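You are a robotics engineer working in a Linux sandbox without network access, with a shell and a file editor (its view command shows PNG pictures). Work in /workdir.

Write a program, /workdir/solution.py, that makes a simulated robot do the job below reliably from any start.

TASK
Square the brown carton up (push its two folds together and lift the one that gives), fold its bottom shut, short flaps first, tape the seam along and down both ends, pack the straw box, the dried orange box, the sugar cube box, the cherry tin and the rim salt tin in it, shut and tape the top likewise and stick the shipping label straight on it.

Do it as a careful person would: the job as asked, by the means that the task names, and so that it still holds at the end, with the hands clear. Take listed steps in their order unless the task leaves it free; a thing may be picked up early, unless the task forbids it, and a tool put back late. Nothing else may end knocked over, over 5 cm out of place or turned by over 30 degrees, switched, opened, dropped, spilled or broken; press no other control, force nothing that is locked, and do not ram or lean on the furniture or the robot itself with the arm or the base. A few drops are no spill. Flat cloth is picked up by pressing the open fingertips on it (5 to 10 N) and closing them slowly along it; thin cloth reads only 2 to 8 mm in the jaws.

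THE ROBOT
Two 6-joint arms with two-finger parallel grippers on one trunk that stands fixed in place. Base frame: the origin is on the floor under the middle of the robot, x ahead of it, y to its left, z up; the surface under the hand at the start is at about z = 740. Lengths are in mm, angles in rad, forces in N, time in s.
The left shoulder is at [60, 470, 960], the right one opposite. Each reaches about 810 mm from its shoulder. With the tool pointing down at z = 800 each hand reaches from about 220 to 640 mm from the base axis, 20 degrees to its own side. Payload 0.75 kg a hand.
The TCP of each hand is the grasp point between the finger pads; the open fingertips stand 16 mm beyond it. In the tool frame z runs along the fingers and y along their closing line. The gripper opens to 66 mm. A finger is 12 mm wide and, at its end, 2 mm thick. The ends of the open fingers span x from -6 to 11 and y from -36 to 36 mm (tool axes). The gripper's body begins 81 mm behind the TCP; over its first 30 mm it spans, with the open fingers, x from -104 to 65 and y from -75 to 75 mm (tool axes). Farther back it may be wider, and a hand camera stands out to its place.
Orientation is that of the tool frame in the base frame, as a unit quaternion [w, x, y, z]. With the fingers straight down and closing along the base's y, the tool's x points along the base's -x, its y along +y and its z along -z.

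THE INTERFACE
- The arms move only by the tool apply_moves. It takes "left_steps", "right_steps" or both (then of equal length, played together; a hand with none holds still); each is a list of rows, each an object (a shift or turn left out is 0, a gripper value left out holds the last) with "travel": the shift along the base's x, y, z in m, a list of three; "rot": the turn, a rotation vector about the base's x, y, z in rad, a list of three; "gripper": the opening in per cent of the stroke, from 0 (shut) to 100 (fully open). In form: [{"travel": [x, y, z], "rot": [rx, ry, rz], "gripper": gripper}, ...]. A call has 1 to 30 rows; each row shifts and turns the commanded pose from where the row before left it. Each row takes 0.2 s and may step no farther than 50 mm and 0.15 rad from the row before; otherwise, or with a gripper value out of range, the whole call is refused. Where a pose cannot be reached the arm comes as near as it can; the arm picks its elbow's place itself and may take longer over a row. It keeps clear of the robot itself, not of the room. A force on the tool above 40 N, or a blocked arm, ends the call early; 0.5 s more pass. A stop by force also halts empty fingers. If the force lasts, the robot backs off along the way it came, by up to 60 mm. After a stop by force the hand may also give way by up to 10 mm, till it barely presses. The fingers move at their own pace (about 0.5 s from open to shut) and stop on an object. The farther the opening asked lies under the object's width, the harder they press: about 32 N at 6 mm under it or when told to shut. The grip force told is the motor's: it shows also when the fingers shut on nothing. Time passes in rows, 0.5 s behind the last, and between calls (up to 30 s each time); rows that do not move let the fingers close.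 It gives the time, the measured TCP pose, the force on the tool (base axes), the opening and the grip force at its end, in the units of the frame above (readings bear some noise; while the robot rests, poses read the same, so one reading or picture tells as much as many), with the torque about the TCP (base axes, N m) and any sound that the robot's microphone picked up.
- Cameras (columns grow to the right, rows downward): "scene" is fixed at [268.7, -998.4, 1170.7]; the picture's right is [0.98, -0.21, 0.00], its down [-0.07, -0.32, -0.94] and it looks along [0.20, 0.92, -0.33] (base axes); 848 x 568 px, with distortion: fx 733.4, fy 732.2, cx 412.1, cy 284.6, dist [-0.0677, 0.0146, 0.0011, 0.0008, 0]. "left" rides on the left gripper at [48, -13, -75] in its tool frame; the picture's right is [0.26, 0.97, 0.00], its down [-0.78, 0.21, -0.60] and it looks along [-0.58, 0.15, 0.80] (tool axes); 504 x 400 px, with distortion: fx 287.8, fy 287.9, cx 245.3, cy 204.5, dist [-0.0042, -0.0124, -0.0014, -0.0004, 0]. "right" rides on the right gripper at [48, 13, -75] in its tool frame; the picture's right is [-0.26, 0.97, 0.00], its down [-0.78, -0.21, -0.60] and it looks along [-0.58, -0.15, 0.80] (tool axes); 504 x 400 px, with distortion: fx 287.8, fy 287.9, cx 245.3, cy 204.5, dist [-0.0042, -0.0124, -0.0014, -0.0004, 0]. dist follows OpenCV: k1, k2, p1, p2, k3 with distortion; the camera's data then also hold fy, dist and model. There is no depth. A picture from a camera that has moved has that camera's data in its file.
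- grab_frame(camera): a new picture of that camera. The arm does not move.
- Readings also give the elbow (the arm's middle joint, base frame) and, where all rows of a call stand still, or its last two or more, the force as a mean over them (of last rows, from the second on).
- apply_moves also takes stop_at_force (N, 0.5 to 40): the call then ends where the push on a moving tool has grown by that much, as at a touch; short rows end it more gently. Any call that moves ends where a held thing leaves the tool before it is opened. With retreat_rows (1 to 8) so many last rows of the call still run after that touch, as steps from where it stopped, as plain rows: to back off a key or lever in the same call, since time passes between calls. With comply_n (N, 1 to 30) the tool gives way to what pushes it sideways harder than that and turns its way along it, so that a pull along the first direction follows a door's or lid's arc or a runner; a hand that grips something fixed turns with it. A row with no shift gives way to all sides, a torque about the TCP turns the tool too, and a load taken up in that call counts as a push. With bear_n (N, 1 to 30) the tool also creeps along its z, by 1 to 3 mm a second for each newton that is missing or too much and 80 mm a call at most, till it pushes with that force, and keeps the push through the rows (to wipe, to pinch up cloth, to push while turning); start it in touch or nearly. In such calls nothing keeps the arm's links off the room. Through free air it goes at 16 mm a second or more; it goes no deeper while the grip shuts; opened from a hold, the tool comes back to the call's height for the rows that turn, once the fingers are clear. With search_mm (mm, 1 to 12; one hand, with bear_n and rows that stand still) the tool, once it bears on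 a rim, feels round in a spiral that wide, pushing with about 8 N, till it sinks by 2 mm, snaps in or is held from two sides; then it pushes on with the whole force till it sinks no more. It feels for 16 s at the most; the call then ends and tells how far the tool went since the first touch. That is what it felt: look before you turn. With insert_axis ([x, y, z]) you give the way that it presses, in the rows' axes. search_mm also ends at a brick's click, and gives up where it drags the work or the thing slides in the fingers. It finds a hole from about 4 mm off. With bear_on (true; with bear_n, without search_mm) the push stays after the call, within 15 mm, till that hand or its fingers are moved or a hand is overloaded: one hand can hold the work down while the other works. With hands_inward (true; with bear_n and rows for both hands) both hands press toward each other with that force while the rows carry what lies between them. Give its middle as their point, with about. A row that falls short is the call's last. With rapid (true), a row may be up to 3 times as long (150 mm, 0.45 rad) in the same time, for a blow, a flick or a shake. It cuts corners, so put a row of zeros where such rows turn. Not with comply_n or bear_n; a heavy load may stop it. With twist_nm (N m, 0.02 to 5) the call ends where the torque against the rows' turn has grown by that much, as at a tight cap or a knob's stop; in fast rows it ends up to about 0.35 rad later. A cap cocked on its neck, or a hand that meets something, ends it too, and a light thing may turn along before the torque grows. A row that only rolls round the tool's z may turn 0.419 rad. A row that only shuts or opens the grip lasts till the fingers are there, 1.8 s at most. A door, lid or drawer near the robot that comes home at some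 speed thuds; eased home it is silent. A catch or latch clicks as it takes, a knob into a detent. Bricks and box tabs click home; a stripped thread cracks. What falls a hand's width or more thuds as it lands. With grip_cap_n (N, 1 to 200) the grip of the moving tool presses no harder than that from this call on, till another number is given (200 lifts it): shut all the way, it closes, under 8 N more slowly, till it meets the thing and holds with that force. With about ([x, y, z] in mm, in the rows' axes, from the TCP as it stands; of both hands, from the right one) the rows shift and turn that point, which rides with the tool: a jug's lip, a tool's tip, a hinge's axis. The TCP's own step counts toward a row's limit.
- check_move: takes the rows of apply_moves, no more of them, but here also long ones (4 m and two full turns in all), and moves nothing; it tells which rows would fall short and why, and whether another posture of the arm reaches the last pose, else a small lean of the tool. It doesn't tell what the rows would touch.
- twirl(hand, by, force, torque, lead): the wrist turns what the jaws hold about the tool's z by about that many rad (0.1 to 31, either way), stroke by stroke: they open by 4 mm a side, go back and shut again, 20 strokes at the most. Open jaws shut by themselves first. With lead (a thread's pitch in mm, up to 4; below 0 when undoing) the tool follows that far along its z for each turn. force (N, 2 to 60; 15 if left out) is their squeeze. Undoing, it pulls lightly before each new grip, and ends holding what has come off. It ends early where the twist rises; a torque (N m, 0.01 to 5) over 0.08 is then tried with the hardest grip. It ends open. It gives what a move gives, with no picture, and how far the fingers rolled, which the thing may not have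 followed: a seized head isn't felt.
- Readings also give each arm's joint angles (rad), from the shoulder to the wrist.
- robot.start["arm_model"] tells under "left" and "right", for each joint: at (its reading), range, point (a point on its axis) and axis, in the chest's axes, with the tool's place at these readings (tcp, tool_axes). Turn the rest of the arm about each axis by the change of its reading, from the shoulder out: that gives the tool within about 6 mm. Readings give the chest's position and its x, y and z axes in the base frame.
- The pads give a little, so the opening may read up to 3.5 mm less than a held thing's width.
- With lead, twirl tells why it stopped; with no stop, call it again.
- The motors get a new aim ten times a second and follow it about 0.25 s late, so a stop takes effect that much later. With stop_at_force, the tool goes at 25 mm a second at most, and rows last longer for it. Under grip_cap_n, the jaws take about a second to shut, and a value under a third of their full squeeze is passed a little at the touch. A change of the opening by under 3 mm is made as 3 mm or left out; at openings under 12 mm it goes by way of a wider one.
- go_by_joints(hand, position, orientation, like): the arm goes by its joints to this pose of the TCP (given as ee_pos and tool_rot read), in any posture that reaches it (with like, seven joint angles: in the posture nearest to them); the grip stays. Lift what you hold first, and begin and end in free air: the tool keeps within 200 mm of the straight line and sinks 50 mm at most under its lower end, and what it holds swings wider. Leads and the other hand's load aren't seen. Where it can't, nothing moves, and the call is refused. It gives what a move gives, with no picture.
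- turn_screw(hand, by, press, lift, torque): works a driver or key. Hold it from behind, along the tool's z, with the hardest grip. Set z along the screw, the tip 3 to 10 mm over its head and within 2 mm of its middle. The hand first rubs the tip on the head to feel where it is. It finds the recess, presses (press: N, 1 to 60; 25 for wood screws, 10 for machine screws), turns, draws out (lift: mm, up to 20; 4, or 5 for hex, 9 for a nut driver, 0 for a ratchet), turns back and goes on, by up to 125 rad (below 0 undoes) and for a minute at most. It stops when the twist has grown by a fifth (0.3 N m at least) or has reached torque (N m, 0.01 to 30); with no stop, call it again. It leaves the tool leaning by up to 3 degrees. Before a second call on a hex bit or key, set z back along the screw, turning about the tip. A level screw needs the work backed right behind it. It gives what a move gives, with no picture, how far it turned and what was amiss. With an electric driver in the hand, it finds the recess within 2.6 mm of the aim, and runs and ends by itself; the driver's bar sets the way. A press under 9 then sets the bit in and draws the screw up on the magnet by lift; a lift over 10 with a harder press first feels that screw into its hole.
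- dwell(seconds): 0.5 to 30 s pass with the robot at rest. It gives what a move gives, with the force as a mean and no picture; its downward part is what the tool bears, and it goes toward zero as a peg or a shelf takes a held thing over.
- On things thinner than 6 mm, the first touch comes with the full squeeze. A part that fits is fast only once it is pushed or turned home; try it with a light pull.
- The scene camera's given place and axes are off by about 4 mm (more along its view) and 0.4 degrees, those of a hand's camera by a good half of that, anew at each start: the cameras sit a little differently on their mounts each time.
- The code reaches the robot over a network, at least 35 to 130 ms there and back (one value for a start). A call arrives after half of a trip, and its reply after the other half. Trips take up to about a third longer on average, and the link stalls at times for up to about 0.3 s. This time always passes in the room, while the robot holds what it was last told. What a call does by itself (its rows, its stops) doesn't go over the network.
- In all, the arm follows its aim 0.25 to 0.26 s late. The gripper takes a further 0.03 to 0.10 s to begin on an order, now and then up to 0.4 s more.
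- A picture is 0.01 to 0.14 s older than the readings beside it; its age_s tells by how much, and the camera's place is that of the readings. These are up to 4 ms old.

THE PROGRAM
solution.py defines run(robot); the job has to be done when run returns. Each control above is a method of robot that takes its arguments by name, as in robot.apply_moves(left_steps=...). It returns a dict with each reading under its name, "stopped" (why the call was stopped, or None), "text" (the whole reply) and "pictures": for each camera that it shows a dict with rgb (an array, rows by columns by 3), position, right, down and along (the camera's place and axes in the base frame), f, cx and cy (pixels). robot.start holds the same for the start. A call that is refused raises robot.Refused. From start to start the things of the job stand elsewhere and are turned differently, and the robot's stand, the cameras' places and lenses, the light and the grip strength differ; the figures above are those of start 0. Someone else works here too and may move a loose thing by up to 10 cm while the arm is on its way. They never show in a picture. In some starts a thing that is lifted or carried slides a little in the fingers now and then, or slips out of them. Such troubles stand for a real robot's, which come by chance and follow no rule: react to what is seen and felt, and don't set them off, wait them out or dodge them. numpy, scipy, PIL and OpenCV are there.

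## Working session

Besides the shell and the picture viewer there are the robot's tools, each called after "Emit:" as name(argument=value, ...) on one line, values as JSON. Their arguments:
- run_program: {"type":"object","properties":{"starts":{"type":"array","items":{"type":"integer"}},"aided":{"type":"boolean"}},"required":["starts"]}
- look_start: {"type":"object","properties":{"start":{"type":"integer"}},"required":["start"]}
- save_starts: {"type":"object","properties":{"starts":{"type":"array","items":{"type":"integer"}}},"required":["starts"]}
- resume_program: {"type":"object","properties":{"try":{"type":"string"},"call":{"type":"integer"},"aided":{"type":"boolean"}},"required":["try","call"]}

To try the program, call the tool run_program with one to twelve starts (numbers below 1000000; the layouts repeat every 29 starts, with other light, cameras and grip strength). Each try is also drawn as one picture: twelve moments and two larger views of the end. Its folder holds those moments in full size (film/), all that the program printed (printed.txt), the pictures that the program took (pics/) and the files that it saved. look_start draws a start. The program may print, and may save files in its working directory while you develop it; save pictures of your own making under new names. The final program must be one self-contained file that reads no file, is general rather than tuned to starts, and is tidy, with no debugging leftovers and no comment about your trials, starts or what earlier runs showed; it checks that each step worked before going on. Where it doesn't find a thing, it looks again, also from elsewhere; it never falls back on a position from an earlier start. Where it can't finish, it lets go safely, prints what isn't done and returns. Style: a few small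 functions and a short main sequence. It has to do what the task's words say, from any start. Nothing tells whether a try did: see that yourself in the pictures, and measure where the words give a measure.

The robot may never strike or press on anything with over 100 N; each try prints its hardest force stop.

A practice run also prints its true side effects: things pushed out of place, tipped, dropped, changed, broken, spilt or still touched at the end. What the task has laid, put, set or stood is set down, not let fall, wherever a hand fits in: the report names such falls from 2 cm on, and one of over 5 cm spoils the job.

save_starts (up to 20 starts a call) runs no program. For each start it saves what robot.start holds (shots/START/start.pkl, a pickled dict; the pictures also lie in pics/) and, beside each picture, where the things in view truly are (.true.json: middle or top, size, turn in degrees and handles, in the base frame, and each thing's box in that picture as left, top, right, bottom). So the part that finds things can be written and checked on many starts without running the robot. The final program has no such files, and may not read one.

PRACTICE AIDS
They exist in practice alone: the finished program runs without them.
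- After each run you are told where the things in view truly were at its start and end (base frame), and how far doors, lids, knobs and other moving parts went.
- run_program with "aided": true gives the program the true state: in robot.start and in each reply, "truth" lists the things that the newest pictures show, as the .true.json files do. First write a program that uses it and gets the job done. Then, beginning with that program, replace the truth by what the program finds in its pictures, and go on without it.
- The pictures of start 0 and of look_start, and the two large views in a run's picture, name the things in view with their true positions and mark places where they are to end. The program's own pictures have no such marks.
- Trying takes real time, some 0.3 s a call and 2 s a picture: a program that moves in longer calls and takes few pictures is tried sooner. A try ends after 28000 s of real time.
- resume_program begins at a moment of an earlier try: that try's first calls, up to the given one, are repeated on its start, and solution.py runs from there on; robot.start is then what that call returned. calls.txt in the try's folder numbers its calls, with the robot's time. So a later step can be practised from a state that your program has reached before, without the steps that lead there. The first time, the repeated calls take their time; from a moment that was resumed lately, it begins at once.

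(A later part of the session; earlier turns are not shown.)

```bash
cd /workdir; sed -n 1,330p steps.py
```

```text
from see import *


# ---------------------------------------------------------------- squaring the carton and standing it up

def pusher(contact, push, lean, up=Z):
    """The fingers side by side, their tips at contact, leaning from -up towards push."""
    axes = axes_from(push * sin(lean) - up * cos(lean), x=push * cos(lean) + up * sin(lean))
    return pose(contact, axes) @ pose((-np.interp(lean, (80, 100), (8.6, -1.2)), 0, -16))


def at_left_fold(arm, fold, square, press, lift=0, lean=24):
    """The shut fingers against the left fold, or so much higher on the wall."""
    contact = apply(fold, (0, -press, lift + np.interp(square, (10, 25, 45), (4, 6, 9))))
    push = min(bearing(-fold[:3, 1]), bearing(contact - arm.shoulder) - 30)
    return pusher(contact, level(push), lean + np.interp(square, (60, 85), (0, 5)))


def at_right_fold(fold, square, press, hover=10):
    """One fingertip behind the right fold, the other finger over the carton."""
    tilt = np.interp(square, (15, 45, 85, 120), (20, 30, 30, 22))
    below = min(STROKE * sin(tilt) - BOARD - hover, np.interp(square, (6, 60), (2.5, 40)))
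    corner = vec(0, -LENGTH - WIDTH * cos(square) - BOARD * sin(square), BOARD + WIDTH * sin(square))
    tip = corner + vec(0, press + below * min(cos(square) / sin(square), 0.25), -below)
    swivel, pitch = np.interp(square, (45, 85), (-45, -35)), np.interp(square, (45, 85, 120), (10, 5, -20))
    axes = turn(Z, swivel) @ turn(X, tilt) @ turn(Y, pitch) @ turn(X, 180)
    return fold @ pose(tip, axes) @ pose((1.2, -STROKE / 2, -16))


def both(rig, pairs, **options):
    return rig.move(dict(zip(rig.arms, zip(*pairs))), **options)


def lying(square):
    """The carton's middle, from its left fold on the table."""
    return pose((0, -LENGTH / 2 - WIDTH / 2 * cos(square), BOARD + WIDTH / 2 * sin(square)), LYING)


def fold_way(rig, fold, first):
    """Where the left fold is to be at each angle: it slides so far that both hands reach."""
    def slid(square, by):
        return fold @ pose(-Y * by * np.interp(cos(square), (cos(85), cos(np.clip(first, 35, 80))), (1, 0)))

    slide = min(range(0 if first > 20 else 40, 171, 10), key=lambda by: max(
        stretch(rig.left, at_left_fold(rig.left, slid(85, by), 85, 0)), stretch(rig.right, at_right_fold(slid(85, by), 135, 0))))
    return lambda square: slid(square, slide)


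def feel_down(rig, arm, tool, force=7):
    """Come down in small steps till the tool presses on something. Returns how far above the given pose its goal then is."""
    rig.go(arm, shifted(tool, Z * 6), speed=30)
    free = rig.force(arm)[2]
    for height in np.arange(4, -12, -1.7):
        rig.go(arm, shifted(tool, Z * height))
        if rig.force(arm)[2] > free + force:
            break
    return height


def reach_folds(rig, fold, first, room):
    """Bring the hands beside the folds. The right one comes from over the carton, and edges the gun aside if it lacks room."""
    left, right = rig.arms
    way = [(at_left_fold(left, fold, first, -gap, lift), shifted(at_right_fold(fold, first, press if first < 20 else -12), Z * up))
           for gap, lift, press, up in ((10, 26, 20, 18), (4, 16, min(room, 6) - 22, 12), (0, 12, -12, 2))]
    rig.swing({arm: arm.solve(higher(arm, tool, 120), arm.q) for arm, tool in zip(rig.arms, way[0])}, {left: 0, right: STROKE})
    both(rig, way[:1])
    both(rig, way[1:], speed=40)
    rig.settle(left, right, within=1.5)


def push_folds(rig, fold, first, force):
    """Push the folds together and lift the right one, till the carton is nearly square.

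    A flat carton gives only to a push in line with its creases, so the left fingertips stand on the table."""
    left, right = rig.arms
    across = fold(0)[:3, 1]

    def hands(square, press=0):
        return (at_left_fold(left, fold(square), square, press, table + np.interp(square, (10, 25), (0, 3))),
                at_right_fold(fold(square), square, press))

    def squeeze(force):
        return {left: -across * 0.9 * force, right: across * force}

    def apart():
        return across @ (left.tool - left.goal - right.tool + right.goal)[:3, 3]

    table = feel_down(rig, left, at_left_fold(left, fold(0), first, 0)) if first < 20 else -3
    both(rig, [hands(first)], speed=40); rig.angles(f'down {table}'); rig.show()
    if first < 20:
        rig.bear(squeeze(force), 5); rig.angles('pressed'); rig.show(); print('apart', round(apart(), 1))
        both(rig, [hands(square) for square in (6, 10)], speed=25); rig.angles('10'); print('apart', round(apart(), 1))
        both(rig, [hands(square) for square in (15, 20, 25)], speed=50, loads=squeeze(0.7 * force)); rig.angles('25'); print('apart', round(apart(), 1))
        both(rig, [hands(square) for square in (30, 35)], speed=70, loads=squeeze(10)); rig.angles('35'); rig.show(); print('apart', round(apart(), 1))
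        if abs(apart()) > 15:
            both(rig, [hands(square) for square in (25, 10, 4)], speed=70, loads=squeeze(0))
            raise Failed("the carton's folds did not give")
        both(rig, [hands(40, 2), hands(45, 3)], speed=70, loads=squeeze(0)); rig.angles('45')
    both(rig, [hands(square, 3) for square in np.linspace(max(first, 50), 85, 8)], speed=70); rig.angles('85')


def square_up(rig, carton, first, force, gun):
    """Open the carton from this angle, and go so far past square that it springs back to it. Returns its pose."""
    left, right = rig.arms

    def room(fold):
        return clearance(hand_at(at_right_fold(fold(0), first, -12), STROKE), gun.solids())

    def merit(fold):
        return min(0.2, (room(fold) + 5) / 75, ease(right, [at_right_fold(fold(a), a, 0) for a in (first, 45, 85, 135)]),
                   ease(left, [at_left_fold(left, fold(a), a, 0) for a in (first, 45, 85)]))

    fold = carton @ inverse(lying(first))
    ways = {along: fold_way(rig, fold @ pose((along, 5, TABLE - fold[2, 3])), first) for along in (0, -15, 15, -30)}
    along, fold = max(ways.items(), key=lambda way: merit(way[1]))
    reach_folds(rig, fold(0), first, room(fold)); rig.show()
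    push_folds(rig, fold, first, force)
    end = fold(85)
    rig.go(right, at_right_fold(end, 85, 2, -7), speed=40)
    rig.go(left, at_left_fold(left, end, 85, -7, 4), at_left_fold(left, end, 85, 0, 45, 44), speed=60)
    both(rig, [(at_left_fold(left, end, a, 50 * cos(a) - 2, 45, 44), at_right_fold(end, a, 3, -7))
               for a in range(90, 106, 5)], speed=50); rig.angles('105')
    rig.go(left, shifted(left.goal, end[:3, 1] * 130 + Z * 100))
    rig.go(right, *(at_right_fold(end, a, 0, -7) for a in range(110, 136, 5)), speed=70); rig.angles('135')
    rig.call("dwell", seconds=11)
    rig.go(right, *(at_right_fold(end, a, -2, -3) for a in range(130, 89, -5)), speed=70)
    rig.go(right, at_right_fold(end, 90, -10, 60), speed=40)
    return end @ pose(-X * along) @ lying(90)


def on_wall(carton, normal, up, lean, gap=0, at=(0, 0, 0)):
    """The open fingertips on the wall with this outward normal, the hand leaning towards up (carton's axes)."""
    reach = abs(normal @ vec(LENGTH, WIDTH, 0)) / 2 + BOARD + gap
    return carton @ pusher(normal * reach + at, -normal, lean, up)


def stand_up(rig, start, end):
    """Press the lying carton between both hands, which hold only when nearly level, and stand it on its top flaps."""
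    end = end @ pose(axes=turn(Z, -90) @ turn(Y, 90) @ LYING)
    up = unit(start[2, :3] + end[2, :3])

    def hand(arm, roll, carton, gap=0):
        return on_wall(carton, X * arm.side, up * roll, 90 - 13 * roll, gap, (0, 51, -10))

    def hands(carton, gap=0):
        return [hand(arm, rolls[arm], carton, gap) for arm in rig.arms]

    def squeeze(carton, force):
        return {arm: carton[:3, 0] * -arm.side * force for arm in rig.arms}

    def raised(carton):
        return shifted(carton, Z * (TABLE + 180 - carton[2, 3]))

    rolls = {arm: 1 if ease(arm, [hand(arm, 1, start, 25), hand(arm, 1, start)]) > 0.15 else -1 for arm in rig.arms}
    wide = hands(start, 25)
    rig.swing({arm: max(arm.solutions(shifted(tool, Z * 150)), key=lambda q: q[4] * rolls[arm])
               for arm, tool in zip(rig.arms, wide)}, {arm: STROKE for arm in rig.arms}); rig.angles('above')
    both(rig, [wide, hands(start, 10)])
    rig.settle(*rig.arms); rig.angles('near')
    both(rig, [hands(start)], speed=30)
    rig.bear(squeeze(start, 13)); rig.angles('grip')
    both(rig, [hands(raised(start))], speed=80); rig.angles('lifted')
    both(rig, [hands(between(raised(start), raised(end), t)) for t in np.linspace(0, 1, 10)[1:]], loads=squeeze(end, 13))
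    rig.angles('turned')
    both(rig, [hands(shifted(end, -Z * 2))], speed=50); rig.angles('down')
    rig.bear(squeeze(end, 0))
    both(rig, [hands(end, 25), [shifted(tool, Z * 170) for tool in hands(end, 40)]]); rig.angles('free')


def standing(x, y, heading, height):
    """The carton's middle, x towards its left end and z up."""
    return on_table(x, y, heading + 90, height)


ON_FLAPS, ON_BOTTOM = HINGE_HEIGHTS[0] + FLAP, HINGE_HEIGHTS[0] + BOARD / 2


def above(rig, tools, height=120, grips=None):
    rig.swing({arm: arm.solve(higher(arm, tool, height), parked(arm)) for arm, tool in tools.items()}, grips)


def hinge_of(carton, normal):
    """The middle of the upper hinge of the wall with this outward normal (carton's axes)."""
    return apply(carton, normal * (abs(normal @ vec(LENGTH, WIDTH, 0)) + BOARD) / 2 + Z * HINGE_HEIGHTS[int(abs(normal[0]))])


def on_flap(carton, normal, angle, axes, gap=0):
    """The shut fingertips on the outer face of a short flap that is folded in by this angle."""
    outward = carton[:3, :3] @ normal
    face = outward * cos(angle) + Z * sin(angle)
    contact = hinge_of(carton, normal) + (Z * cos(angle) - outward * sin(angle)) * 62 + face * (BOARD / 2 + gap)
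    return pose(contact, axes) @ pose((-3.7 + 4.9 * np.clip(4 * face @ axes[:, 0], -1, 1), 0, -16))


def folding(arm, carton):
    """The poses by which a hand folds in its short flap."""
    normal = X * arm.side
    inward = carton[:3, :3] @ -normal

    def way(lean, roll):
        axes = axes_from(inward * sin(lean) - Z * cos(lean), x=inward * roll)
        start = on_flap(carton, normal, 0, axes, 22)
        return [shifted(start, Z * 50), start] + [on_flap(carton, normal, a, axes) for a in np.linspace(0, 130, 15)]

    return easiest(arm, [way(lean, roll) for lean in (20, 10) for roll in (1, -1)], 0.2)


def fold_short_flaps(rig, carton):
    """Both at once, so that the carton doesn't slide, and so far in that they stay nearly shut."""
    ways = {arm: folding(arm, carton) for arm in rig.arms}
    above(rig, {arm: way[0] for arm, way in ways.items()}, 0, {arm: 0 for arm in rig.arms}); rig.angles('above')
    rig.move({arm: way[1:2] for arm, way in ways.items()})
    rig.settle(*rig.arms); rig.angles('near')
    rig.move({arm: way[2:] for arm, way in ways.items()}, speed=70); rig.angles('fold')
    rig.call("dwell", seconds=8)
    rig.move({arm: [way[-4], way[-6], higher(arm, way[-6], 130)] for arm, way in ways.items()}); rig.angles('off')


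def wedge(arm, carton):
    """The poses by which the open fingers go between the short flaps, and so hold both down."""
    along, across = carton[:3, 0], carton[:3, 1]

    def way(lean):
        axes = axes_from(-across * sin(20) - along * sin(lean) - Z * cos(20) * cos(lean), x=across)
        tips = carton[:3, 3] - across * 17 - along * 0.6 * lean + Z * (HINGE_HEIGHTS[1] - 19 - 0.2 * lean)
        tool = pose(tips, axes) @ pose((-3.7, 0, -16))
        return [shifted(tool, Z * 60) @ pose(-Z * 60), shifted(tool, Z * 50), tool]

    return easiest(arm, [way(lean) for lean in (0, 15, 28)])


def dragging(arm, carton, along):
    """The poses by which level fingers, lying on a long flap's edge, draw it shut in steps of 5 degrees."""
    inward = carton[:3, 1] * arm.side

    def way(askew):
        def on_edge(angle):
            edge = hinge_of(carton, Y * -arm.side) + carton[:3, 0] * along + (Z * cos(angle) + inward * sin(angle)) * FLAP
            axes = pusher(edge, turn(Z, askew) @ inward, np.interp(angle, (10, 45, 90), (82, 73, 63)))[:3, :3]
            return pose(edge + Z * BOARD / 2 * sin(angle), axes) @ pose((8, 0, 8))

        shutting = [on_edge(angle) for angle in range(0, 91, 5)]
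        return [shifted(shutting[0], Z * 50), shifted(shutting[0], Z * 12), *shutting]

    return easiest(arm, [way(askew) for askew in (20, 35, 50)])


def fold_long_flaps(rig, carton, flaps):
    """Shut one over the short flaps, then the other. The left hand stays on the seam."""
    left, right = rig.arms
    hold, first, second = wedge(right, carton), dragging(left, carton, 90), dragging(right, carton, -40)
    if max(flaps[::2]) > 25:
        hold = [hold[0], *[shifted(hold[1], Z * 70)] * 2]
    above(rig, {right: hold[0], left: first[0]}, 0, {right: STROKE, left: 0}); rig.angles('above')
    rig.move({right: hold[1:2], left: first[1:2]})
    rig.settle(left, right)
    rig.go(right, hold[2], speed=60); rig.angles('wedged')
    press(rig, left, first[2], 9)
    rig.go(left, *first[3:10], speed=50); rig.angles('drag')
    rig.go(right, hold[1], hold[0])
    rig.go(left, *first[10:], speed=50); rig.angles('first shut')
    helping = pose(apply(carton, (-30, -18, ON_BOTTOM)), hold[2][:3, :3]) @ pose((-8.6, 0, -16))
    rig.go(right, shifted(helping, Z * 12), grip=20)
    press(rig, right, helping, 7); rig.angles('helping')
    aside = shifted(first[-1], carton[:3, 1] * -42)
    lift(rig, left)
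    rig.go(left, shifted(aside, Z * 14))
    press(rig, left, aside, 7); rig.angles('aside')
    lift(rig, right, 130)
    above(rig, {right: second[0]}, 0, {right: 0})
    rig.go(right, second[1])
    press(rig, right, second[2], 9)
    rig.go(right, *second[3:10], speed=50); rig.angles('drag')
    rig.go(right, *second[10:], speed=50); rig.angles('second shut')
    lift(rig, left); rig.angles('left off')
    rig.go(left, shifted(holding_seam(carton, 50), Z * 14))
    press(rig, left, holding_seam(carton, 50), 12); rig.angles('clamped'); rig.show('',left)
    lift(rig, right, 120)
    rig.angles('off')


def holding_seam(carton, along):
    """The left hand lying low, its fingertips over the seam."""
    return pusher(apply(carton, (along, 10, ON_BOTTOM + 4)), turn(Z, 30) @ carton[:3, 1], 66)


def press(rig, arm, tool, force):
    """From just above, come down on something and push on it."""
    rig.settle(arm, within=2)
    rig.go(arm, tool, speed=25)
    rig.bear({arm: -Z * force}, 3)


def lift(rig, arm, height=14):
    rig.bear({arm: 0 * Z}, 2)
    rig.go(arm, higher(arm, arm.goal, min(height, 40)), higher(arm, arm.goal, height))


def swivel(rig, start, end):
    """Pinch a standing flap and slide the carton round by it."""
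    def way(arm, along, lean, roll):
        axes = turn(Y, lean) @ turn(Z, roll) @ DOWN
        grip = inverse(start) @ pose(hinge_of(start, Y * -arm.side), start[:3, :3]) @ pose((along, 0, FLAP - 35), axes)
        held = [between(start, end, t) @ grip for t in np.linspace(0, 1, 7)]
        return [shifted(held[0], Z * 70), *held, shifted(held[-1], Z * 70)]

    options = [(arm, easiest(arm, [way(arm, along, lean, roll) for lean in (0, 20, -20, 35, -35)
                                   for along in (0, 45, -45, 90, -90) for roll in (0, 180)])) for arm in rig.arms]
    arm, poses = max(options, key=lambda option: ease(*option))
    above(rig, {arm: poses[0]}, 0, {arm: 40})
    rig.go(arm, poses[1])
    rig.settle(arm)
    rig.grip(arm, 0); rig.angles(f'pinched {rig.width(arm)}')
    rig.go(arm, *poses[2:-1], speed=90)
    rig.settle(arm); rig.angles('swivelled')
    rig.grip(arm, 40)
    rig.go(arm, poses[-1]); rig.angles('let go')


# ---------------------------------------------------------------- the tape gun

ROLLER, NOSE, HANDLE = vec(142, -50, 0), vec(153, -50, -27), vec(-44, -17, -12)      # x to its nose, z up as it lies
HANG, GUN_WEIGHT = 40, 4


def gun_grip(pitch):
    """The hand on the gun's handle, leaning towards the handle's end."""
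    return pose(HANDLE, turn(Y, -pitch) @ turn(X, 180)) @ pose(-Z * 10)
```

```bash
cd /workdir; sed -n 330,590p steps.py
```

```text
def tipping(arm, gun):
    """The gun is too heavy to be held level. So the hand lets it swivel on its nose, then draws it back and steeper."""
    def way(askew, draw):
        lying = gun @ pose(HANDLE + Z * 29, turn(Z, askew)) @ pose(-HANDLE)
        swivelling = [lying @ pose(NOSE, turn(Y, a)) @ pose(-NOSE) @ gun_grip(12 + a) for a in np.linspace(0, HANG - 12, 5)]
        steeper = [lying @ pose(NOSE - X * draw * a, turn(Y, HANG - 12 + a)) @ pose(-NOSE) @ gun_grip(HANG) for a in (9, 18, 26)]
        return [shifted(swivelling[0], Z * 45), *swivelling, *steeper, higher(arm, steeper[-1], 60)]

    return easiest(arm, [way(askew, draw) for draw in (2.5, 4, 5.5) for askew in (0, 4, -4, 8, -8, 12, -12, 15, -15)], 0.12)


def turning_round(arm, tool):
    """The poses that take the gun, as it was picked up, high over the table and round until it hangs."""
    spin = np.sign(arm.solve(tool, parked(arm))[5])
    start = bearing(tool[:3, 1]) + 90
    return [higher(arm, tool, 45)] + [
        pose((400, -420, 1080), turn(Z, start + (57 + 180 * spin - start) * t) @ turn(Y, 52 + 38 * t) @ gun_grip(HANG)[:3, :3])
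        for t in np.linspace(0.2, 1, 9)]


def take_gun(rig, gun):
    """Lift the gun off the table. Returns the pose in which the hand then has it."""
    arm = rig.right
    seek(rig, gun); rig.item(gun, 'seen')
    way = tipping(arm, gun.pose)
    above(rig, {arm: way[0]}, 100, {arm: 46})
    rig.go(arm, way[0])
    rig.settle(arm)
    rig.go(arm, way[1], speed=50)
    rig.settle(arm)
    rig.grip(arm, 0, grip_cap_n=13); rig.gun('gripped')
    if not has_gun(rig):
        raise Failed("the fingers missed the tape gun's handle")
    rig.go(arm, *way[2:6], speed=60, loads={arm: Z * GUN_WEIGHT / 2})
    rig.grip(arm, 0, grip_cap_n=200); rig.gun('tight')
    rig.go(arm, *way[6:], speed=80, loads={arm: Z * GUN_WEIGHT}); rig.gun('lifted')
    return way[-1]


def has_gun(rig):
    return 15 < rig.width(rig.right) < 32


def put_gun_back(rig, place):
    """Take the gun high up from wherever the hand has it, and lay it down there."""
    arm = rig.right
    way = tipping(arm, place)
    high = turning_round(arm, way[-1])
    rig.go(arm, shifted(arm.goal, Z * max(0, high[-1][2, 3] - arm.goal[2, 3])), loads={arm: Z * GUN_WEIGHT})
    rig.swing({arm: arm.solve(high[-1], arm.q)}, speed=120)
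    rig.go(arm, *high[::-1], way[-1]); rig.gun('back')
    rig.go(arm, *(shifted(tool, Z * 18) for tool in way[8:5:-1]), way[5], speed=80); rig.gun('nose down')
    rig.grip(arm, 0, grip_cap_n=13)
    rig.go(arm, *way[4:1:-1], shifted(way[1], Z * 2), speed=50, loads={arm: 0 * Z}); rig.gun('lying')
    rig.grip(arm, 46, grip_cap_n=200)
    rig.go(arm, way[0], higher(arm, way[0], 100)); rig.gun('let go')


END = LENGTH / 2 + BOARD + 12      # the roller's middle when it is on an end wall


def taping(carton, grip, along, down, lean):
    """The hand that has the roller so far along the seam and down from the top, and the handle leaning ahead."""
    axes = turn(Y, lean) @ np.column_stack([-Z, -X, Y])
    return carton @ pose((along, 0, ON_BOTTOM - down), axes) @ pose(-ROLLER) @ grip


def tape_seam(rig, carton, grip):
    """Up the right end, along the seam and down the left end, where the blade cuts the tape."""
    left, right = rig.arms
    ahead = carton[:3, 0]

    def roll(stages, push=0 * Z, speed=50):
        rig.go(right, *(taping(carton, grip, *stage) for stage in stages), speed=speed, loads={right: push + Z * GUN_WEIGHT})
        rig.tp(carton, stages[-1])

    hanging, clear = right.goal, min(55, carton[2, 3] + ON_BOTTOM - TABLE - 135)
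    rig.go(right, shifted(taping(carton, grip, -END - 25, clear, 14), carton[:3, 1] * 140))
    roll([(-END - 22, clear, 14), (-END - 16, 55, 10)], speed=120)
    for force in 11, 15, 19:
        rig.settle(right)
        rig.heard = ""
        roll([(-END, 55, 10)], speed=30)
        roll([(-END, 55, 10)] * 4, ahead * force)
        roll([(-END, 8, 12)], ahead * force)
        if "rip" in rig.heard:
            break
        roll([(-END - 16, 8, 12), (-END - 16, 55, 10)])
    else:
        raise Failed("the tape did not catch")
    roll([(-END, -12, 14), (-END + 12, -18, 15), (-108, -15, 16)])
    roll([(-108, -12, 16)] * 3, -Z * 8)
    roll([(-60, -12, 20)], -Z * 8)
    lift(rig, left)
    aside = shifted(holding_seam(carton, 20), carton[:3, 1] * -65)
    rig.go(left, shifted(aside, Z * 14))
    press(rig, left, aside, 12)
    roll([(0, -12, 28), (110, -12, 52)], -Z * 8, 60)
    roll([(END - 8, -15, 54), (END + 2, -6, 55), (END + 1, 16, 55)])
    roll([(END, 16, 55)] * 4, -ahead * 11)
    roll([(END, 68, 55)], -ahead * 11)
    roll([(END + 10, 66, 46), (END + 22, 58, 40), (END + 20, -35, 38)], speed=100)
    rig.go(right, shifted(hanging, Z * (right.goal[2, 3] + 45 - hanging[2, 3])))
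    print('rips', rig.heard.count('rip'), 'snap' in rig.heard)
    if rig.heard.count("rip") < 6:
        raise Failed("too little tape ran off the roll")


# ---------------------------------------------------------------- turning the carton upright

def flipping(start, end):
    """The hands' poses on the long walls: the right one rolls the carton end over end, the left one is the pivot."""
    first, last, up = start @ pose(-Z * 26), end @ pose(Z * 26), turn(Y, -30) @ Z

    def hands(share, height=None, gap=0):
        grip = between(first, last, share) @ pose(axes=turn(Y, 180 * share))
        grip[2, 3] = grip[2, 3] if height is None else TABLE + height
        pivot = apply(grip, -Y * (WIDTH / 2 + BOARD + gap) - turn(Y, -30) @ X * 20)
        return pusher(pivot, level(-90), 105, -Z), on_wall(grip, Y, up, 90 - 13 * grip[2, :3] @ up, gap)

    return [hands(0, 230, 25), hands(0, gap=25), hands(0, gap=10), hands(0),
            *(hands(share, 180) for share in np.linspace(0, 1, 13)),
            hands(1, last[2, 3] - TABLE - 2), hands(1, gap=25), hands(1, 260, 40)]


def flip(rig, start, end):
    left, right = rig.arms
    way = flipping(start, end)

    def squeeze(carton, force):
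        return {arm: carton[:3, 1] * arm.side * force for arm in rig.arms}

    above(rig, dict(zip(rig.arms, way[0])), 0, {left: 0, right: STROKE}); rig.angles('above')
    both(rig, way[1:3])
    rig.settle(left, right); rig.angles('near')
    both(rig, way[3:4], speed=30)
    rig.bear(squeeze(start, 13)); rig.angles('grip')
    both(rig, way[4:5], speed=80); rig.angles('lifted')
    both(rig, way[5:11], loads=squeeze(between(start, end, .5), 13)); rig.angles('half')
    both(rig, way[11:-3], loads=squeeze(end, 13)); rig.angles('turned')
    both(rig, way[-3:-2], speed=50); rig.angles('down')
    rig.bear(squeeze(end, 0))
    both(rig, way[-2:]); rig.angles('free')


# ---------------------------------------------------------------- packing

FLOOR = -HINGE_HEIGHTS[1] + BOARD / 2


def item_grip(item, pitch, tilt=0):
    """The pads on the item's sides, the hand leaning towards its camera by pitch and sideways by tilt."""
    return pose(Z * (item.size[2] - 10), turn(X, tilt) @ turn(Y, pitch) @ turn(X, 180)) @ pose((-3.5, 0, -8))


def opening(item):
    return min(STROKE, item.size[1] + 20)


def lifting(arm, tool):
    """The poses by which the hand comes to a grasp, and lifts what it took higher than the carton."""
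    return [tool @ pose(-Z * 130), tool @ pose(-Z * 35), tool, *(higher(arm, tool, height) for height in (50, 130, 225))]


def yaws(item):
    return range(0, 360, 20) if item.round else (0, 180)


def swept(arm, item, way):
    """Points of the hand along its way, and of the forearm at the grasp."""
    wrist = apply(way[2], -Z * HAND)
    forearm = wrist - Z * 25 + np.outer((50, 100, 150), unit(arm.shoulder + Z * 100 - wrist))
    return np.vstack([hand_at(tool, opening(item)) for tool in way[:5]] + [forearm])


def stowing(arm, carton, item):
    """The poses that lower an item to its slot. The hand only just fits between the long flaps, so it tilts to a lane."""
    along, across, pitch = item.slot
    half, side = item.size[1] / 2, np.sign(across)
    tilt = np.degrees(np.arcsin(across / (item.size[2] - 5 + 100 * cos(pitch))))
    tool = carton @ pose((along, across - side * half, FLOOR + 2), turn(X, tilt)) @ pose(Y * side * half) @ item_grip(item, pitch)
    rail = tool @ pose(-Z * 92)
    entry = pose(rail[:3, 3] - carton[:3, 0] * 0.25 * along, carton[:3, :3] @ item_grip(item, max(pitch, 0))[:3, :3])
    inside = [shifted(between(entry, rail, share) @ pose(Z * 92), Z * height) for share, height in ((0, 105), (1, 40), (1, 0))]
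    return [higher(arm, inside[0], 120), higher(arm, inside[0], 50), *inside]


def upright_solid(carton):
    return pose((*carton[:2, 3], TABLE + 95), carton[:3, :3]), (LENGTH + 12, WIDTH + 12, 190)


# ---------------------------------------------------------------- the label

PINCH = vec(15 - LABEL[0] / 2, -15, 0)      # where the fingertips hold the label, from its middle
LOOSE, DROOP = LABEL[0] / 2 - PINCH[0], 36


def label_grip(askew):
    return pose(PINCH, turn(Y, 20) @ turn(Z, askew) @ np.column_stack([Y, Z, X])) @ pose((-3.7, 0, -16))


def label_spot(carton):
    """Where the label belongs: on one flap, along the seam."""
    return carton @ pose((12, 42, ON_BOTTOM), turn(Z, 180))


def peeling(arm, label, grip):
    """The poses by which the hand comes to the label's free edge, and lifts it off the feeder."""
    tool = label @ pose(Z * 75) @ grip
    return [higher(arm, tool @ pose(-Z * 45), 130), tool @ pose(-Z * 45), tool, shifted(tool, Z * 80), higher(arm, tool, 170)]


def laying(spot, grip):
    """The poses that swing the hanging label down about its far edge, and draw the hand away."""
    arc = [spot @ pose((LOOSE * (1 - cos(a)), 0, LOOSE * sin(a))) @ grip for a in np.linspace(48, 6, 7)]
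    return [shifted(arc[0], Z * 30), *arc, arc[-1] @ pose(-Z * 45), shifted(arc[-1] @ pose(-Z * 45), Z * 130)]


def dabbing(spot, along, height=0):
    """The left fingertips on the label."""
    return pusher(apply(spot, (along, 0, 6 + height)), turn(Z, -25) @ spot[:3, 0], 38)


def peel_label(rig, label, grip):
    arm = rig.right
    way = peeling(arm, label.pose, grip)
    above(rig, {arm: way[0]}, 0, {arm: 24})
    rig.go(arm, way[1])
    rig.settle(arm)
    rig.go(arm, way[2], speed=40)
    rig.settle(arm)
    rig.grip(arm, 0); rig.lab('pinched')
    rig.go(arm, *way[3:], speed=60); rig.lab('peeled')


def lay_label(rig, spot, grip):
    """Lay the label down, hold it with the left hand while the right one comes free, and press it on all along."""
    left, right = rig.arms
    way = laying(spot, grip)
    above(rig, {left: dabbing(spot, 32)}, 130, {left: 44})
    rig.go(right, way[1])
    rig.settle(right)
    rig.go(right, *way[2:-2], speed=40); rig.lab('laid')
    rig.go(left, dabbing(spot, 32, 25))
    rig.settle(left, within=2)
    height = feel_down(rig, left, dabbing(spot, 32)); rig.lab(f'held {height}')
    rig.grip(right, 10); rig.lab('opened')
    rig.go(right, way[-2], speed=30); rig.lab('drawn')
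    rig.go(right, way[-1])
    park(rig, right)
    for opening, alongs in (44, (10, -12, -30, -46)), (6, (-46, -22, 0, 22, 46)):
        for along in alongs:
            rig.go(left, shifted(left.goal, Z * 14), dabbing(spot, along, height + 14), speed=70, grip=opening)
            rig.go(left, dabbing(spot, along, height), speed=40)
        rig.lab('dabbed')
    lift(rig, left, 120)
```

```bash
cd /workdir; cat job.py; cat t15.py fake.py
```

```text
from steps import *
from contextlib import suppress


# ---------------------------------------------------------------- sharing out the table

class Bench:
    """The things on the table, and the places where the carton has its short flaps folded, is taped and is packed."""

    def __init__(self, rig):
        self.flat, views = persist(3, lambda attempt: survey(rig), lambda: park(rig, *rig.arms))
        self.items, self.gun, self.label = all_items(), tape_gun(), shipping_label()
        views += [look_at(rig, arm, *at) for arm, at in ((rig.left, (450, 380)), (rig.right, (500, -430)))]
        for thing in (*self.items, self.gun, self.label):
            if not thing.find(views[-2:]):
                thing.find(views)
            seek(rig, thing); rig.item(thing, 'seen')
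        self.gun_home = self.gun.pose
        self.plan(rig)

    def plan(self, rig):
        corners = [apply(self.flat, block(0 * Z, (274, 410, 0)))] + [apply(item.pose, item.parts[0]) for item in self.items]
        self.sure = cv2.convexHull(np.vstack(corners)[:, :2].astype(np.float32))
        self.packed, self.carton = [], None
        x = np.clip(410, self.flat[0, 3] - 60, self.flat[0, 3] + 40)

        def off_gun(place):
            return min(20, clearance(footprint(place), self.gun.solids()))

        self.short = max(((x, y, 3) for y in (-30, -10, 10)), key=off_gun)
        self.taping = max(((x - back, y, 60) for y in (-70, -55, -45, -35) for back in (0, 20, 35)), key=off_gun)
        places = [(x + more, 470 - np.sqrt(565 ** 2 - (x + more - 60) ** 2), heading)
                  for more in (0, -20, 20, 40) for heading in (85, 75, 100)]
        self.packing = min(places, key=lambda place: sum(self.hinders(rig.left, item, item.pose, place) for item in self.items))

    def solids(self, item, *more):
        """The table, and all else that a hand has to keep clear of while it takes this item."""
        others = [thing for thing in (*self.items, self.gun) if thing is not item and thing not in self.packed]
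        return [(pose((500, 0, TABLE - 56)), (900, 2000, 100)), *more, *(solid for thing in others for solid in thing.solids())]

    def hinders(self, arm, item, at, packing):
        """True if an item there is in the carton's way, or cannot be packed from there."""
        stops = [standing(*place, 0) for place in (self.short, self.taping, packing, self.short)]
        passage = [upright_solid(between(a, b, t)) for a, b in zip(stops, stops[1:]) for t in (0, 0.33, 0.67)]
        passage += [(self.flat @ pose(Y * 230), (50, 50, 100))] * (self.carton is None)
        return (clearance(item.rim(at), passage) < 8
                or best_grip(arm, item, at, packing_grips(item), self.solids(item, upright_solid(stops[2])))[0] < 0.08)


def footprint(place):
    return apply(standing(*place, 30), lattice((-124, -89, 0), (124, 89, 0), 15))


def packing_grips(item):
    return [pose(axes=turn(Z, yaw)) @ item_grip(item, item.slot[2]) for yaw in yaws(item)]


def any_grips(item):
    """Grips from the plainest to the farthest reaching. A box that is taken askew turns square in the fingers."""
    end, askew = item.size[0] / 2 - 18, 0.9 * (STROKE - item.size[1]) + 10
    extras = [(0, 0)] + [(along, yaw) for yaw in (0, askew, -askew) for along in (end, -end)] * (not item.round)
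    return [pose(X * along, turn(Z, yaw + more)) @ item_grip(item, pitch, tilt) for tilt in (0, 18, -18) for along, more in extras
            for pitch in (0, 20, -20, 35, -35, 50, -50) for yaw in yaws(item)]


def best_grip(arm, item, at, grips, solids):
    """The first grip that leaves ample room, or else the roomiest, and that room: below 0 there is none."""
    best = -2, None
    for grip in grips:
        way = lifting(arm, at @ grip)
        room = ease(arm, way)
        if room > best[0]:
            best = max(best, (min(room, clearance(swept(arm, item, way), solids) / 40), grip), key=lambda option: option[0])
        if best[0] > 0.18:
            break
    return best


def free_spot(arm, bench, item, grip, obstacle):
    """Where the table is sure to be, the item is no longer in the way, and the hand can set it down."""
    solids = bench.solids(item, (obstacle[0], np.add(obstacle[1], (20, 20, 0))))
    spots = sorted(((x, y) for x in range(240, 660, 20) for y in range(100, 600, 20)
                    if cv2.pointPolygonTest(bench.sure, (x, y), True) > item.size[1] / 4),
                   key=lambda spot: np.hypot(spot[0] - bench.flat[0, 3], spot[1] - 300))
    for margin in (25, 12):
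        for at in (on_table(*spot, heading) for spot in spots for heading in range(0, 360, 30)):
            if (clearance(item.rim(at), solids[1:]) > margin and best_grip(arm, item, at, [grip], solids)[0] > 0.1
                    and not bench.hinders(arm, item, at, bench.packing)):
                return at
    raise Failed(f"there is no room for the {item.name}")


# ---------------------------------------------------------------- moving the items

def withdraw(rig, *arms):
    """Let go, lift the hands straight off and park them."""
    for arm in arms:
        rig.resync(arm)
        with suppress(Failed):
            rig.grip(arm, min(STROKE, rig.width(arm) + 14), grip_cap_n=200)
            rig.go(arm, *(higher(arm, arm.goal, max(0, 1010 - arm.goal[2, 3]) * share) for share in (0.3, 1)))
    park(rig, *arms)


def pick_up(rig, arm, item, choose):
    """Take the item with the grip that choose() finds for the place where it lies. Returns that grip."""
    for _ in range(4):
        grip, expected = choose(), item.pose
        way = lifting(arm, item.pose @ grip)
        above(rig, {arm: way[-1]}, 0, {arm: STROKE})
        rig.go(arm, easiest(arm, [[way[0] @ pose(X * by)] for by in (30, 15, 0)], 0.05)[0], speed=180)
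        found = item.find([rig.look(arm)], item.tumbled); rig.item(item, 'seen')
        if found and np.all(np.less(gap(expected, item.pose), (12, 0.2))):
            break
        rig.go(arm, way[-1], speed=180)
        seek(rig, item, not found)
        if np.all(np.less(gap(expected, item.pose), (6, 0.1))):
            above(rig, {arm: way[-1]}, 0, {arm: STROKE})
            break
    else:
        raise Failed(f"the {item.name} is not seen clearly")
    way = lifting(arm, item.pose @ grip)
    rig.go(arm, way[0], way[1], grip=STROKE if grip[1, 1] ** 2 < 0.95 and not item.round else opening(item))
    rig.settle(arm)
    rig.go(arm, way[2], speed=60)
    rig.settle(arm, within=2.5)
    rig.grip(arm, 0, grip_cap_n=12); rig.item(item, 'gripped', arm, grip)
    if not holds(rig, arm, item):
        raise Failed(f"the fingers missed the {item.name}")
    rig.go(arm, shifted(way[2], Z * 10), speed=50)
    rig.go(arm, *way[3:], grip_cap_n=200); rig.item(item, 'lifted', arm, grip)
    return grip


def holds(rig, arm, item):
    return abs(rig.width(arm) - item.size[1] - 2) < 9


def set_down(rig, arm, item, way):
    """Follow the way to its end, or till the item meets the ground a little sooner, let go there and come back."""
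    above(rig, {arm: way[0]}, 0)
    rig.go(arm, way[1])
    rig.settle(arm, within=2)
    rig.go(arm, *way[2:-1], speed=90)
    rig.settle(arm); rig.item(item, 'over', arm)
    with suppress(Failed):
        rig.go(arm, way[-1], speed=50); rig.item(item, 'down', arm)
    rig.grip(arm, rig.width(arm) + 14)
    rig.go(arm, *way[-2::-1]); rig.item(item, 'left', arm)


def carry(rig, arm, item, choose, way_for):
    """Pick the item up and set it down by the way that suits its grip. If that fails, it goes back where it was."""
    grip = pick_up(rig, arm, item, choose)
    try:
        set_down(rig, arm, item, way_for(grip))
    except Failed:
        if holds(rig, arm, item):
            rig.go(arm, higher(arm, arm.goal, max(0, 990 - arm.goal[2, 3])))
            set_down(rig, arm, item, lowering(arm, item.pose @ grip))
        raise


def lowering(arm, tool):
    way = lifting(arm, shifted(tool, Z))
    return [way[-1], *way[:3]]


def move_item(rig, bench, arm, item, obstacle, spot):
    def choose():
        room, grip = best_grip(arm, item, item.pose, any_grips(item), bench.solids(item, obstacle))
        if room < 0.02:
            raise Failed(f"the {item.name} is out of reach")
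        return grip

    def way_for(grip):
        targets.append(spot(grip))
        return lowering(arm, targets[0] @ grip)

    targets = []
    carry(rig, arm, item, choose, way_for)
    item.pose, item.floor = targets[0], targets[0][2, 3] - TABLE
    seek(rig, item)


def recover_item(rig, item):
    withdraw(rig, *rig.arms)
    seek(rig, item, True); rig.item(item, 'seen'); print(item.size)


def clear_away(rig, bench, item, obstacle):
    """Move an item that hinders. What the left hand cannot reach, the right one passes it by way of the flat carton."""
    left, right = rig.arms
    if best_grip(left, item, item.pose, any_grips(item), bench.solids(item, obstacle))[0] < 0.08:
        middle = [on_table(bench.flat[0, 3], 0, heading, 11) for heading in range(0, 360, 30)]
        move_item(rig, bench, right, item, obstacle, lambda grip: max(middle, key=lambda at: min(
            ease(right, lifting(right, at @ grip)), best_grip(left, item, at, any_grips(item), [])[0])))
        park(rig, right)
    move_item(rig, bench, left, item, obstacle, lambda grip: free_spot(left, bench, item, grip, obstacle))


def pack(rig, bench, item):
    arm, walls = rig.left, upright_solid(bench.carton)

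    def choose():
        for _ in range(3):
            room, grip = best_grip(arm, item, item.pose, packing_grips(item), bench.solids(item, walls))
            if room > 0.03:
                return grip
            clear_away(rig, bench, item, walls)
        raise Failed(f"the {item.name} cannot be taken from where it lies")

    carry(rig, arm, item, choose, lambda grip: stowing(arm, bench.carton, item))


# ---------------------------------------------------------------- the job

def retry(rig, step, tries=3):
    return persist(tries, step, lambda: withdraw(rig, *rig.arms))


def make_room(rig, bench):
    def clear(item):
        if bench.hinders(rig.left, item, item.pose, bench.packing):
            clear_away(rig, bench, item, (bench.flat, (274, 410, 20)))

    for item in bench.items:
        persist(4, lambda attempt: clear(item), lambda: recover_item(rig, item))
    park(rig, *rig.arms); rig.mark('cleared')


def erect(rig, bench):
    def find(*squares):
        bench.carton, square, _ = locate(rig, bench.carton, squares=squares); rig.where(bench.carton, square)
        return square

    def square(attempt):
        first = find(2, 30, 60, 92)
        if first < 80:
            bench.carton = square_up(rig, bench.carton, first if first > 12 else 2, min(16 + 2 * attempt, 22), bench.gun)
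            if find(92, 60, 30, 2) < 80:
                raise Failed("the carton did not stay square")

    def stand(attempt):
        if attempt:
            find(92)
        goal = standing(*bench.short, ON_FLAPS)
        stand_up(rig, bench.carton, goal)
        bench.carton = locate(rig, goal)[0]; rig.where(bench.carton)

    bench.carton = bench.flat @ pose(Y * (LENGTH + WIDTH) / 2) @ lying(2)
    retry(rig, square, 6); rig.mark('square')
    retry(rig, stand); rig.mark('stood')


def bring(rig, bench, place, uppers):
    """Find the standing carton and slide it to this place. Returns the angles of its upper flaps."""
    goal = standing(*place, bench.carton[2, 3] - TABLE)
    for _ in range(4):
        bench.carton, square, flaps = locate(rig, bench.carton, uppers); rig.where(bench.carton, square, flaps)
        if np.all(np.less(gap(bench.carton, goal), (15, 0.1))) or max(flaps[::2]) > 25:
            return flaps
        swivel(rig, bench.carton, goal)
        bench.carton = goal
    raise Failed("the carton could not be slid into place")


def tape(rig, bench):
    """Tape the seam that the left hand holds shut. The gun goes back to its place whatever comes of it."""
    right = rig.right
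    lifted = persist(3, lambda attempt: take_gun(rig, bench.gun), lambda: withdraw(rig, right))
    if gap(bench.gun.pose, bench.gun_home)[0] < 45:
        bench.gun.pose = bench.gun_home
    try:
        rig.go(right, *turning_round(right, lifted)); rig.gun('hanging')
        grip = gun_in_hand(rig); print('in hand', rig.dbg); rig.mark('gun')
        tape_seam(rig, bench.carton, grip)
    finally:
        if has_gun(rig):
            put_gun_back(rig, bench.gun.pose)


def close_end(rig, bench):
    half_folded = [(0, 0, 0, 78), (0, 78, 0, 0)]
    sprung = [(50, 80, 50, 80), (0, 80, 50, 80), (50, 80, 0, 80)]

    def short_flaps(attempt):
        bring(rig, bench, bench.short, [OPEN, *(half_folded + [SHORT_SHUT]) * (attempt > 0)])
        fold_short_flaps(rig, bench.carton); rig.mark('short')
        if min(bring(rig, bench, bench.taping, [SHORT_SHUT, *half_folded, OPEN])[1::2]) < 50:
            raise Failed("a short flap did not stay folded")

    def seam(attempt):
        flaps = bring(rig, bench, bench.taping, [*sprung, SHORT_SHUT, SHUT]) if attempt else SHORT_SHUT
        fold_long_flaps(rig, bench.carton, flaps); rig.mark('long')
        check_shut([rig.right])
        tape(rig, bench)
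        lift(rig, rig.left, 100)
        check_shut(rig.arms)

    def check_shut(arms):
        bench.carton, square, flaps = locate(rig, bench.carton, [SHUT, *sprung], arms); rig.where(bench.carton, square, flaps)
        if min(flaps) < 70:
            raise Failed("a long flap did not stay shut")

    retry(rig, short_flaps); rig.mark('swivelled')
    retry(rig, seam); rig.mark('taped')


def turn_upright(rig, bench):
    def turn_over(attempt):
        if attempt:
            bench.carton = locate(rig, bench.carton, [SHUT])[0]
        goal = standing(*bench.packing, ON_BOTTOM)
        flip(rig, bench.carton, goal); rig.mark('flipped')
        bench.carton = locate(rig, goal)[0]

    retry(rig, turn_over)
    retry(rig, lambda attempt: bring(rig, bench, bench.packing, [OPEN]))
    park(rig, rig.right); rig.mark('upright')


def fill(rig, bench):
    def stow(item, attempt):
        if attempt and shows_inside(rig, bench.carton, item):
            return
        if attempt:
            seek(rig, item, True); rig.item(item, 'seen'); print(item.size)
        pack(rig, bench, item)
        if not shows_inside(rig, bench.carton, item):
            raise Failed(f"the {item.name} is not in the carton")

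    for item in bench.items:
        retry(rig, lambda attempt: stow(item, attempt), 5)
        bench.packed.append(item)
    rig.mark('filled')


def stick_label(rig, bench):
    left, right = rig.arms
    spot = label_spot(bench.carton)
    closed = bench.carton, (LENGTH + 2 * BOARD, WIDTH + 2 * BOARD, 2 * ON_BOTTOM)

    def merit(grip):
        taking, leaving = peeling(right, bench.label.pose, grip), laying(spot, grip)
        return min(0.25, ease(right, taking), ease(right, leaving), clearance(apply(leaving[-3], HAND_BODY), [closed]) / 30,
                   min(clearance(hand_at(tool, 24), bench.gun.solids()) for tool in taking) / 60)

    def take(attempt):
        seek(rig, bench.label); rig.item(bench.label, 'seen')
        grip = max(map(label_grip, (45, 60, 10, 75, -10)), key=merit)
        peel_label(rig, bench.label, grip)
        above(rig, {right: laying(spot, grip)[0]}, 0); rig.lab('hover')
        return inverse(label_at(rig, right.tool @ inverse(grip), PINCH, DROOP)) @ right.tool

    park(rig, left)
    lay_label(rig, spot, retry(rig, take))
    shift, askew = gap(label_at(rig, spot, 0 * Z, 0), spot); print('label off by', shift, np.degrees(askew))
    if askew > 0.14:
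        raise Failed("the shipping label lies askew")
from fake import *
import job,see
from job import *
def stub(g):
    def find(s,views,t=0): s.dbg=0,0,0; s.pose=on_table(*s.pose[:2,3],bearing(s.pose[:3,0]),s.floor); return True
    Thing.find=find
    Fake.look=lambda s,arm=None:None
    def item(s,it,tag,arm=None,grip=None):
        s.tag=it.name[:3]+'-'+tag
        if tag=='seen': s.O.pop(it.name,0); s.cur=it
        
    Fake.item=item; Fake.where=Fake.tp=lambda *a:0; Fake.lab=lambda s,t:setattr(s,'tag','lab-'+t); Fake.heard=property(lambda s:'rip'*9,lambda s,v:0); Fake.dbg=0
    Fake.gun=lambda s,t:(setattr(s,'tag','gun-'+t),s.skip.update(('roll','handle','nose')) if t!='let go' else s.skip.clear())
    def mark(s,n): s.tag='after-'+n
    Fake.mark=mark
    Fake.width=lambda s,arm:22 if not hasattr(s,'cur') or s.cur.name=='tape gun' else s.cur.size[1]
    def loc(rig,guess,upper=[(0,0,0,0)],arms=None,squares=(90,)):
        arms=arms or rig.arms; t=rig.tag; rig.tag='locate'
        for back,aside in((60,230),(130,120))[:3-len(arms)]:
            rig.swing({arm: aim_camera(arm, guess[:3, 3], [(-back - more, (aside + more) * arm.side, 330) for more in (0, 50, 100)]) for arm in arms})
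        rig.tag='after-locate-'+t
        return guess,squares[0],upper[0]
    import see
    def lat(rig,e,p,d):
        rig.swing({rig.left: aim_camera(rig.left, e[:3, 3], [(20,130,270) + vec(-0.6, 1, 0) * more for more in (0, 40, 80)])}); return e
    def ins(rig,carton,item):
        target = apply(carton, (item.slot[0], 0, 0)); back = unit((rig.left.shoulder - target) * (1, 1, 0))
        rig.swing({rig.left: aim_camera(rig.left, target, [back * by + Z * 330 for by in range(40, 200, 30)])}); return True
    job.label_at=lat; job.shows_inside=ins; job.persist=lambda n,step,rec:step(0)
    job.locate=loc; job.gun_in_hand=lambda rig:pose((-52,-16,-4),turn(Y,-47)@turn(X,180))
def whole(g):
    stub(g); b=Bench.__new__(Bench); b.items,b.gun,b.label,b.flat=things_of(g.i); b.plan(g); b.gun_home=b.gun.pose
    make_room(g,b); erect(g,b); close_end(g,b); turn_upright(g,b)
    fill(g,b); close_end(g,b); g.O['box']=(b.carton,(247,177,105)); g.skip.add('label'); stick_label(g,b)
def one(i):
    import io,contextlib
    with contextlib.redirect_stdout(io.StringIO()): return check(whole,[i],6,True)
if __name__=='__main__':
    import multiprocessing as mp; B={}
    for b in mp.Pool(2).map(one,[int(a) for a in sys.argv[1:]] or range(29),1):
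        for k,v in b.items(): B.setdefault(k,[]).extend(v)
    for k,v in B.items():
        if 'carton' not in k and 'handle/take' not in k and 'arms/fold_long' not in k: print('  ',k,' '.join(v[:12]),f'(+{len(v)-12})' if len(v)>12 else '')
"""offline reach + collision check"""
from lay import *
from scipy.spatial.distance import cdist
import functools
def boxpts(lo,hi,n=(3,3,2)): return np.stack(np.meshgrid(*[np.linspace(a,b,k) for a,b,k in zip(lo,hi,n)],indexing='ij'),-1).reshape(-1,3)
@functools.cache
def handpts(w):
    P=[boxpts((-22,-75,-105),(22,75,-78),(2,7,2)),boxpts((45,-30,-97),(65,30,-75),(2,3,2)),boxpts((-103,-22,-135),(-60,22,-98),(3,3,3)),boxpts((-30,-30,-200),(30,30,-105),(2,2,4))]
    for s in(1,-1):
        for z,xs,t in((16,(-1.2,8.6),2),(-6,(-7,12.9),11.7),(-28,(-17,20),17),(-50,(-27,27),20),(-78,(-27,27),20)):
            P.append([(x,s*(w/2+y),z) for x in xs for y in(0,t)])
    return np.vstack(P)
def sd(P,M,size):
    q=np.abs(apply(inverse(M),P))-np.array(size)/2
    return np.linalg.norm(np.maximum(q,0),axis=-1)+np.minimum(q.max(-1),0)
def obstacles(i):
    t=truth(i); F=on_table(*flat(t)); O={}
    for k,v in t.items():
        if 'carton' in k or 'label' in k or 'gun' in k: continue
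        O[k]=(pose(v['centre'],turn(Z,v['yaw'])),v['size'])
    l=t['shipping label']; M=pose(l['centre'],turn(Z,l['yaw']+90))
    O['label']=(M,(114,76,2)); O['feeder']=(M@pose((26,0,-38)),(106,100,74))
    G=F@pose((39,-313,29),turn(Z,5))
    if os.path.exists('/workdir/guns.pkl'):
        g=pickle.load(open('/workdir/guns.pkl','rb')).get(i)
        if g is not None: G=pose(g['centre'],turn(Z,g['yaw']))
    O['roll']=(G@pose((36.5,9.5,-2)),(100,100,54)); O['handle']=(G@pose((-88,-17,0)),(130,20,36)); O['nose']=(G@pose((115,-35,0)),(80,56,58))
    O['platform']=(pose((32,0,683)),(300,1600,300)); O['table']=(pose((600,0,690)),(700,2000,100))
    O['leaflet']=(F@pose((215+45,-50,120),turn(Y,22)),(4,330,260))
    return O,F,G
class Fake(Rig):
    def __init__(s,i):
        s.i=i; s.O,s.F,s.G=obstacles(i); s.left,s.right=s.arms=Arm('left',1),Arm('right',-1); s.mem={}; s.tag=''; s.near={}; s.skip=set(); s.worst={}; s.held={}
        for a in s.arms: a.q=a.read=parked(a); a.w=66
    def resync(s,a): pass
    def angles(s,tag=''): s.tag=tag or s.tag
    def show(s,*a): pass
    def force(s,a): return np.array([0,0,100.*(apply(a.goal,(-1.2,0,16))[2]<740)])
    def snap(s,*a,**k): pass
    def mark(s,*a): pass
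    def call(s,*a,**k): pass
    def settle(s,*a,**k): pass
    def jump(s,arm,q): arm.q=arm.read=q
    def width(s,arm): return arm.w
    def body(s,arm):
        T,pts,_=arm.chain(arm.q); sh,el,wr=pts[0],pts[2],pts[3]
        H=apply(T,handpts(arm.w)); A=np.vstack([np.linspace(wr,el,7),np.linspace(el,sh,6)[1:4]])
        if arm in s.held: H=np.vstack([H,apply(T,s.held[arm])])
        return np.vstack([H,A]),np.r_[np.zeros(len(H)),np.full(len(A),38)]
    def note(s,k,d):
        k=k+'/'+s.fn
        if d<s.near.get(k,(1e9,))[0]: s.near[k]=(d,s.tag)
    def play(s,tracks,grips=None,loads=None,**o):
        for a,w in (grips or {}).items(): a.w=w
        f=sys._getframe(1)
        while f.f_code.co_name in('move','go','swing','grip','bear','both','above','press','lift','roll','<genexpr>'): f=f.f_back
        s.fn=f.f_code.co_name; O=[(k,inverse(M),np.array(z)/2) for k,(M,z) in s.O.items() if k not in s.skip]
        Rm=np.array([o[1][:3,:3].T for o in O]); Tm=np.array([o[1][:3,3] for o in O])[:,None]; Hm=np.array([o[2] for o in O])[:,None]; B={}
        for i in range(max(map(len,tracks.values()))):
            for a,tr in tracks.items():
                q=tr[min(i,len(tr)-1)]; s.note(a.name[0]+'-jointstep',15-np.abs(q-a.q).max()*30); a.q=a.read=q
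                P,r=B[a]=s.body(a); D=np.abs(P@Rm+Tm)-Hm; E=np.maximum(D,0); D=(np.sqrt((E*E).sum(-1))+np.minimum(D.max(-1),0)-r).min(1)
                for (k,_,_),d in zip(O,D):
                    if d<20: s.note(a.name[0]+'-'+k,d+(10 if k=='table' else 0))
                s.note(a.name[0]+'-reach',605-np.linalg.norm(a.chain(q)[1][3]-a.shoulder))
                s.note(a.name[0]+'-range',np.degrees(min((q-LOW).min(),(HIGH-q).min())))
            (P,r),(Q,u)=[B[a] if a in B else B.setdefault(a,s.body(a)) for a in s.arms]
            if P[:,1].min()-Q[:,1].max()<100: s.note('arms',(cdist(P,Q)-r[:,None]-u).min()-8)
        return True
def check(fn,layouts=range(29),lim=8,quiet=False):
    B={}
    for i in layouts:
        g=Fake(i)
        try: fn(g)
        except Failed as e: B.setdefault(f'FAIL@{g.tag}:{str(e)[:14]}',[]).append(str(i))
        for k,(d,t) in g.near.items():
            if d<lim: B.setdefault(f'{k}@{t}',[]).append(f'{i}:{d:.0f}')
    if not quiet:
        for k,v in B.items(): print('  ',k,' '.join(v[:12]),f'(+{len(v)-12})' if len(v)>12 else '')
    return B

from see import *
def things_of(i):
    t=truth(i); items=all_items(); gun=tape_gun(); lab=shipping_label()
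    for it in items: it.pose=on_table(*t[it.name]['centre'][:2],t[it.name]['yaw'])
    g=pickle.load(open('/workdir/guns.pkl','rb'))[i]; gun.pose=on_table(*g['centre'][:2],g['yaw'])
    l=t['shipping label']; lab.pose=on_table(*l['centre'][:2],l['yaw']+90)
    return items,gun,lab,on_table(*flat(t))
```

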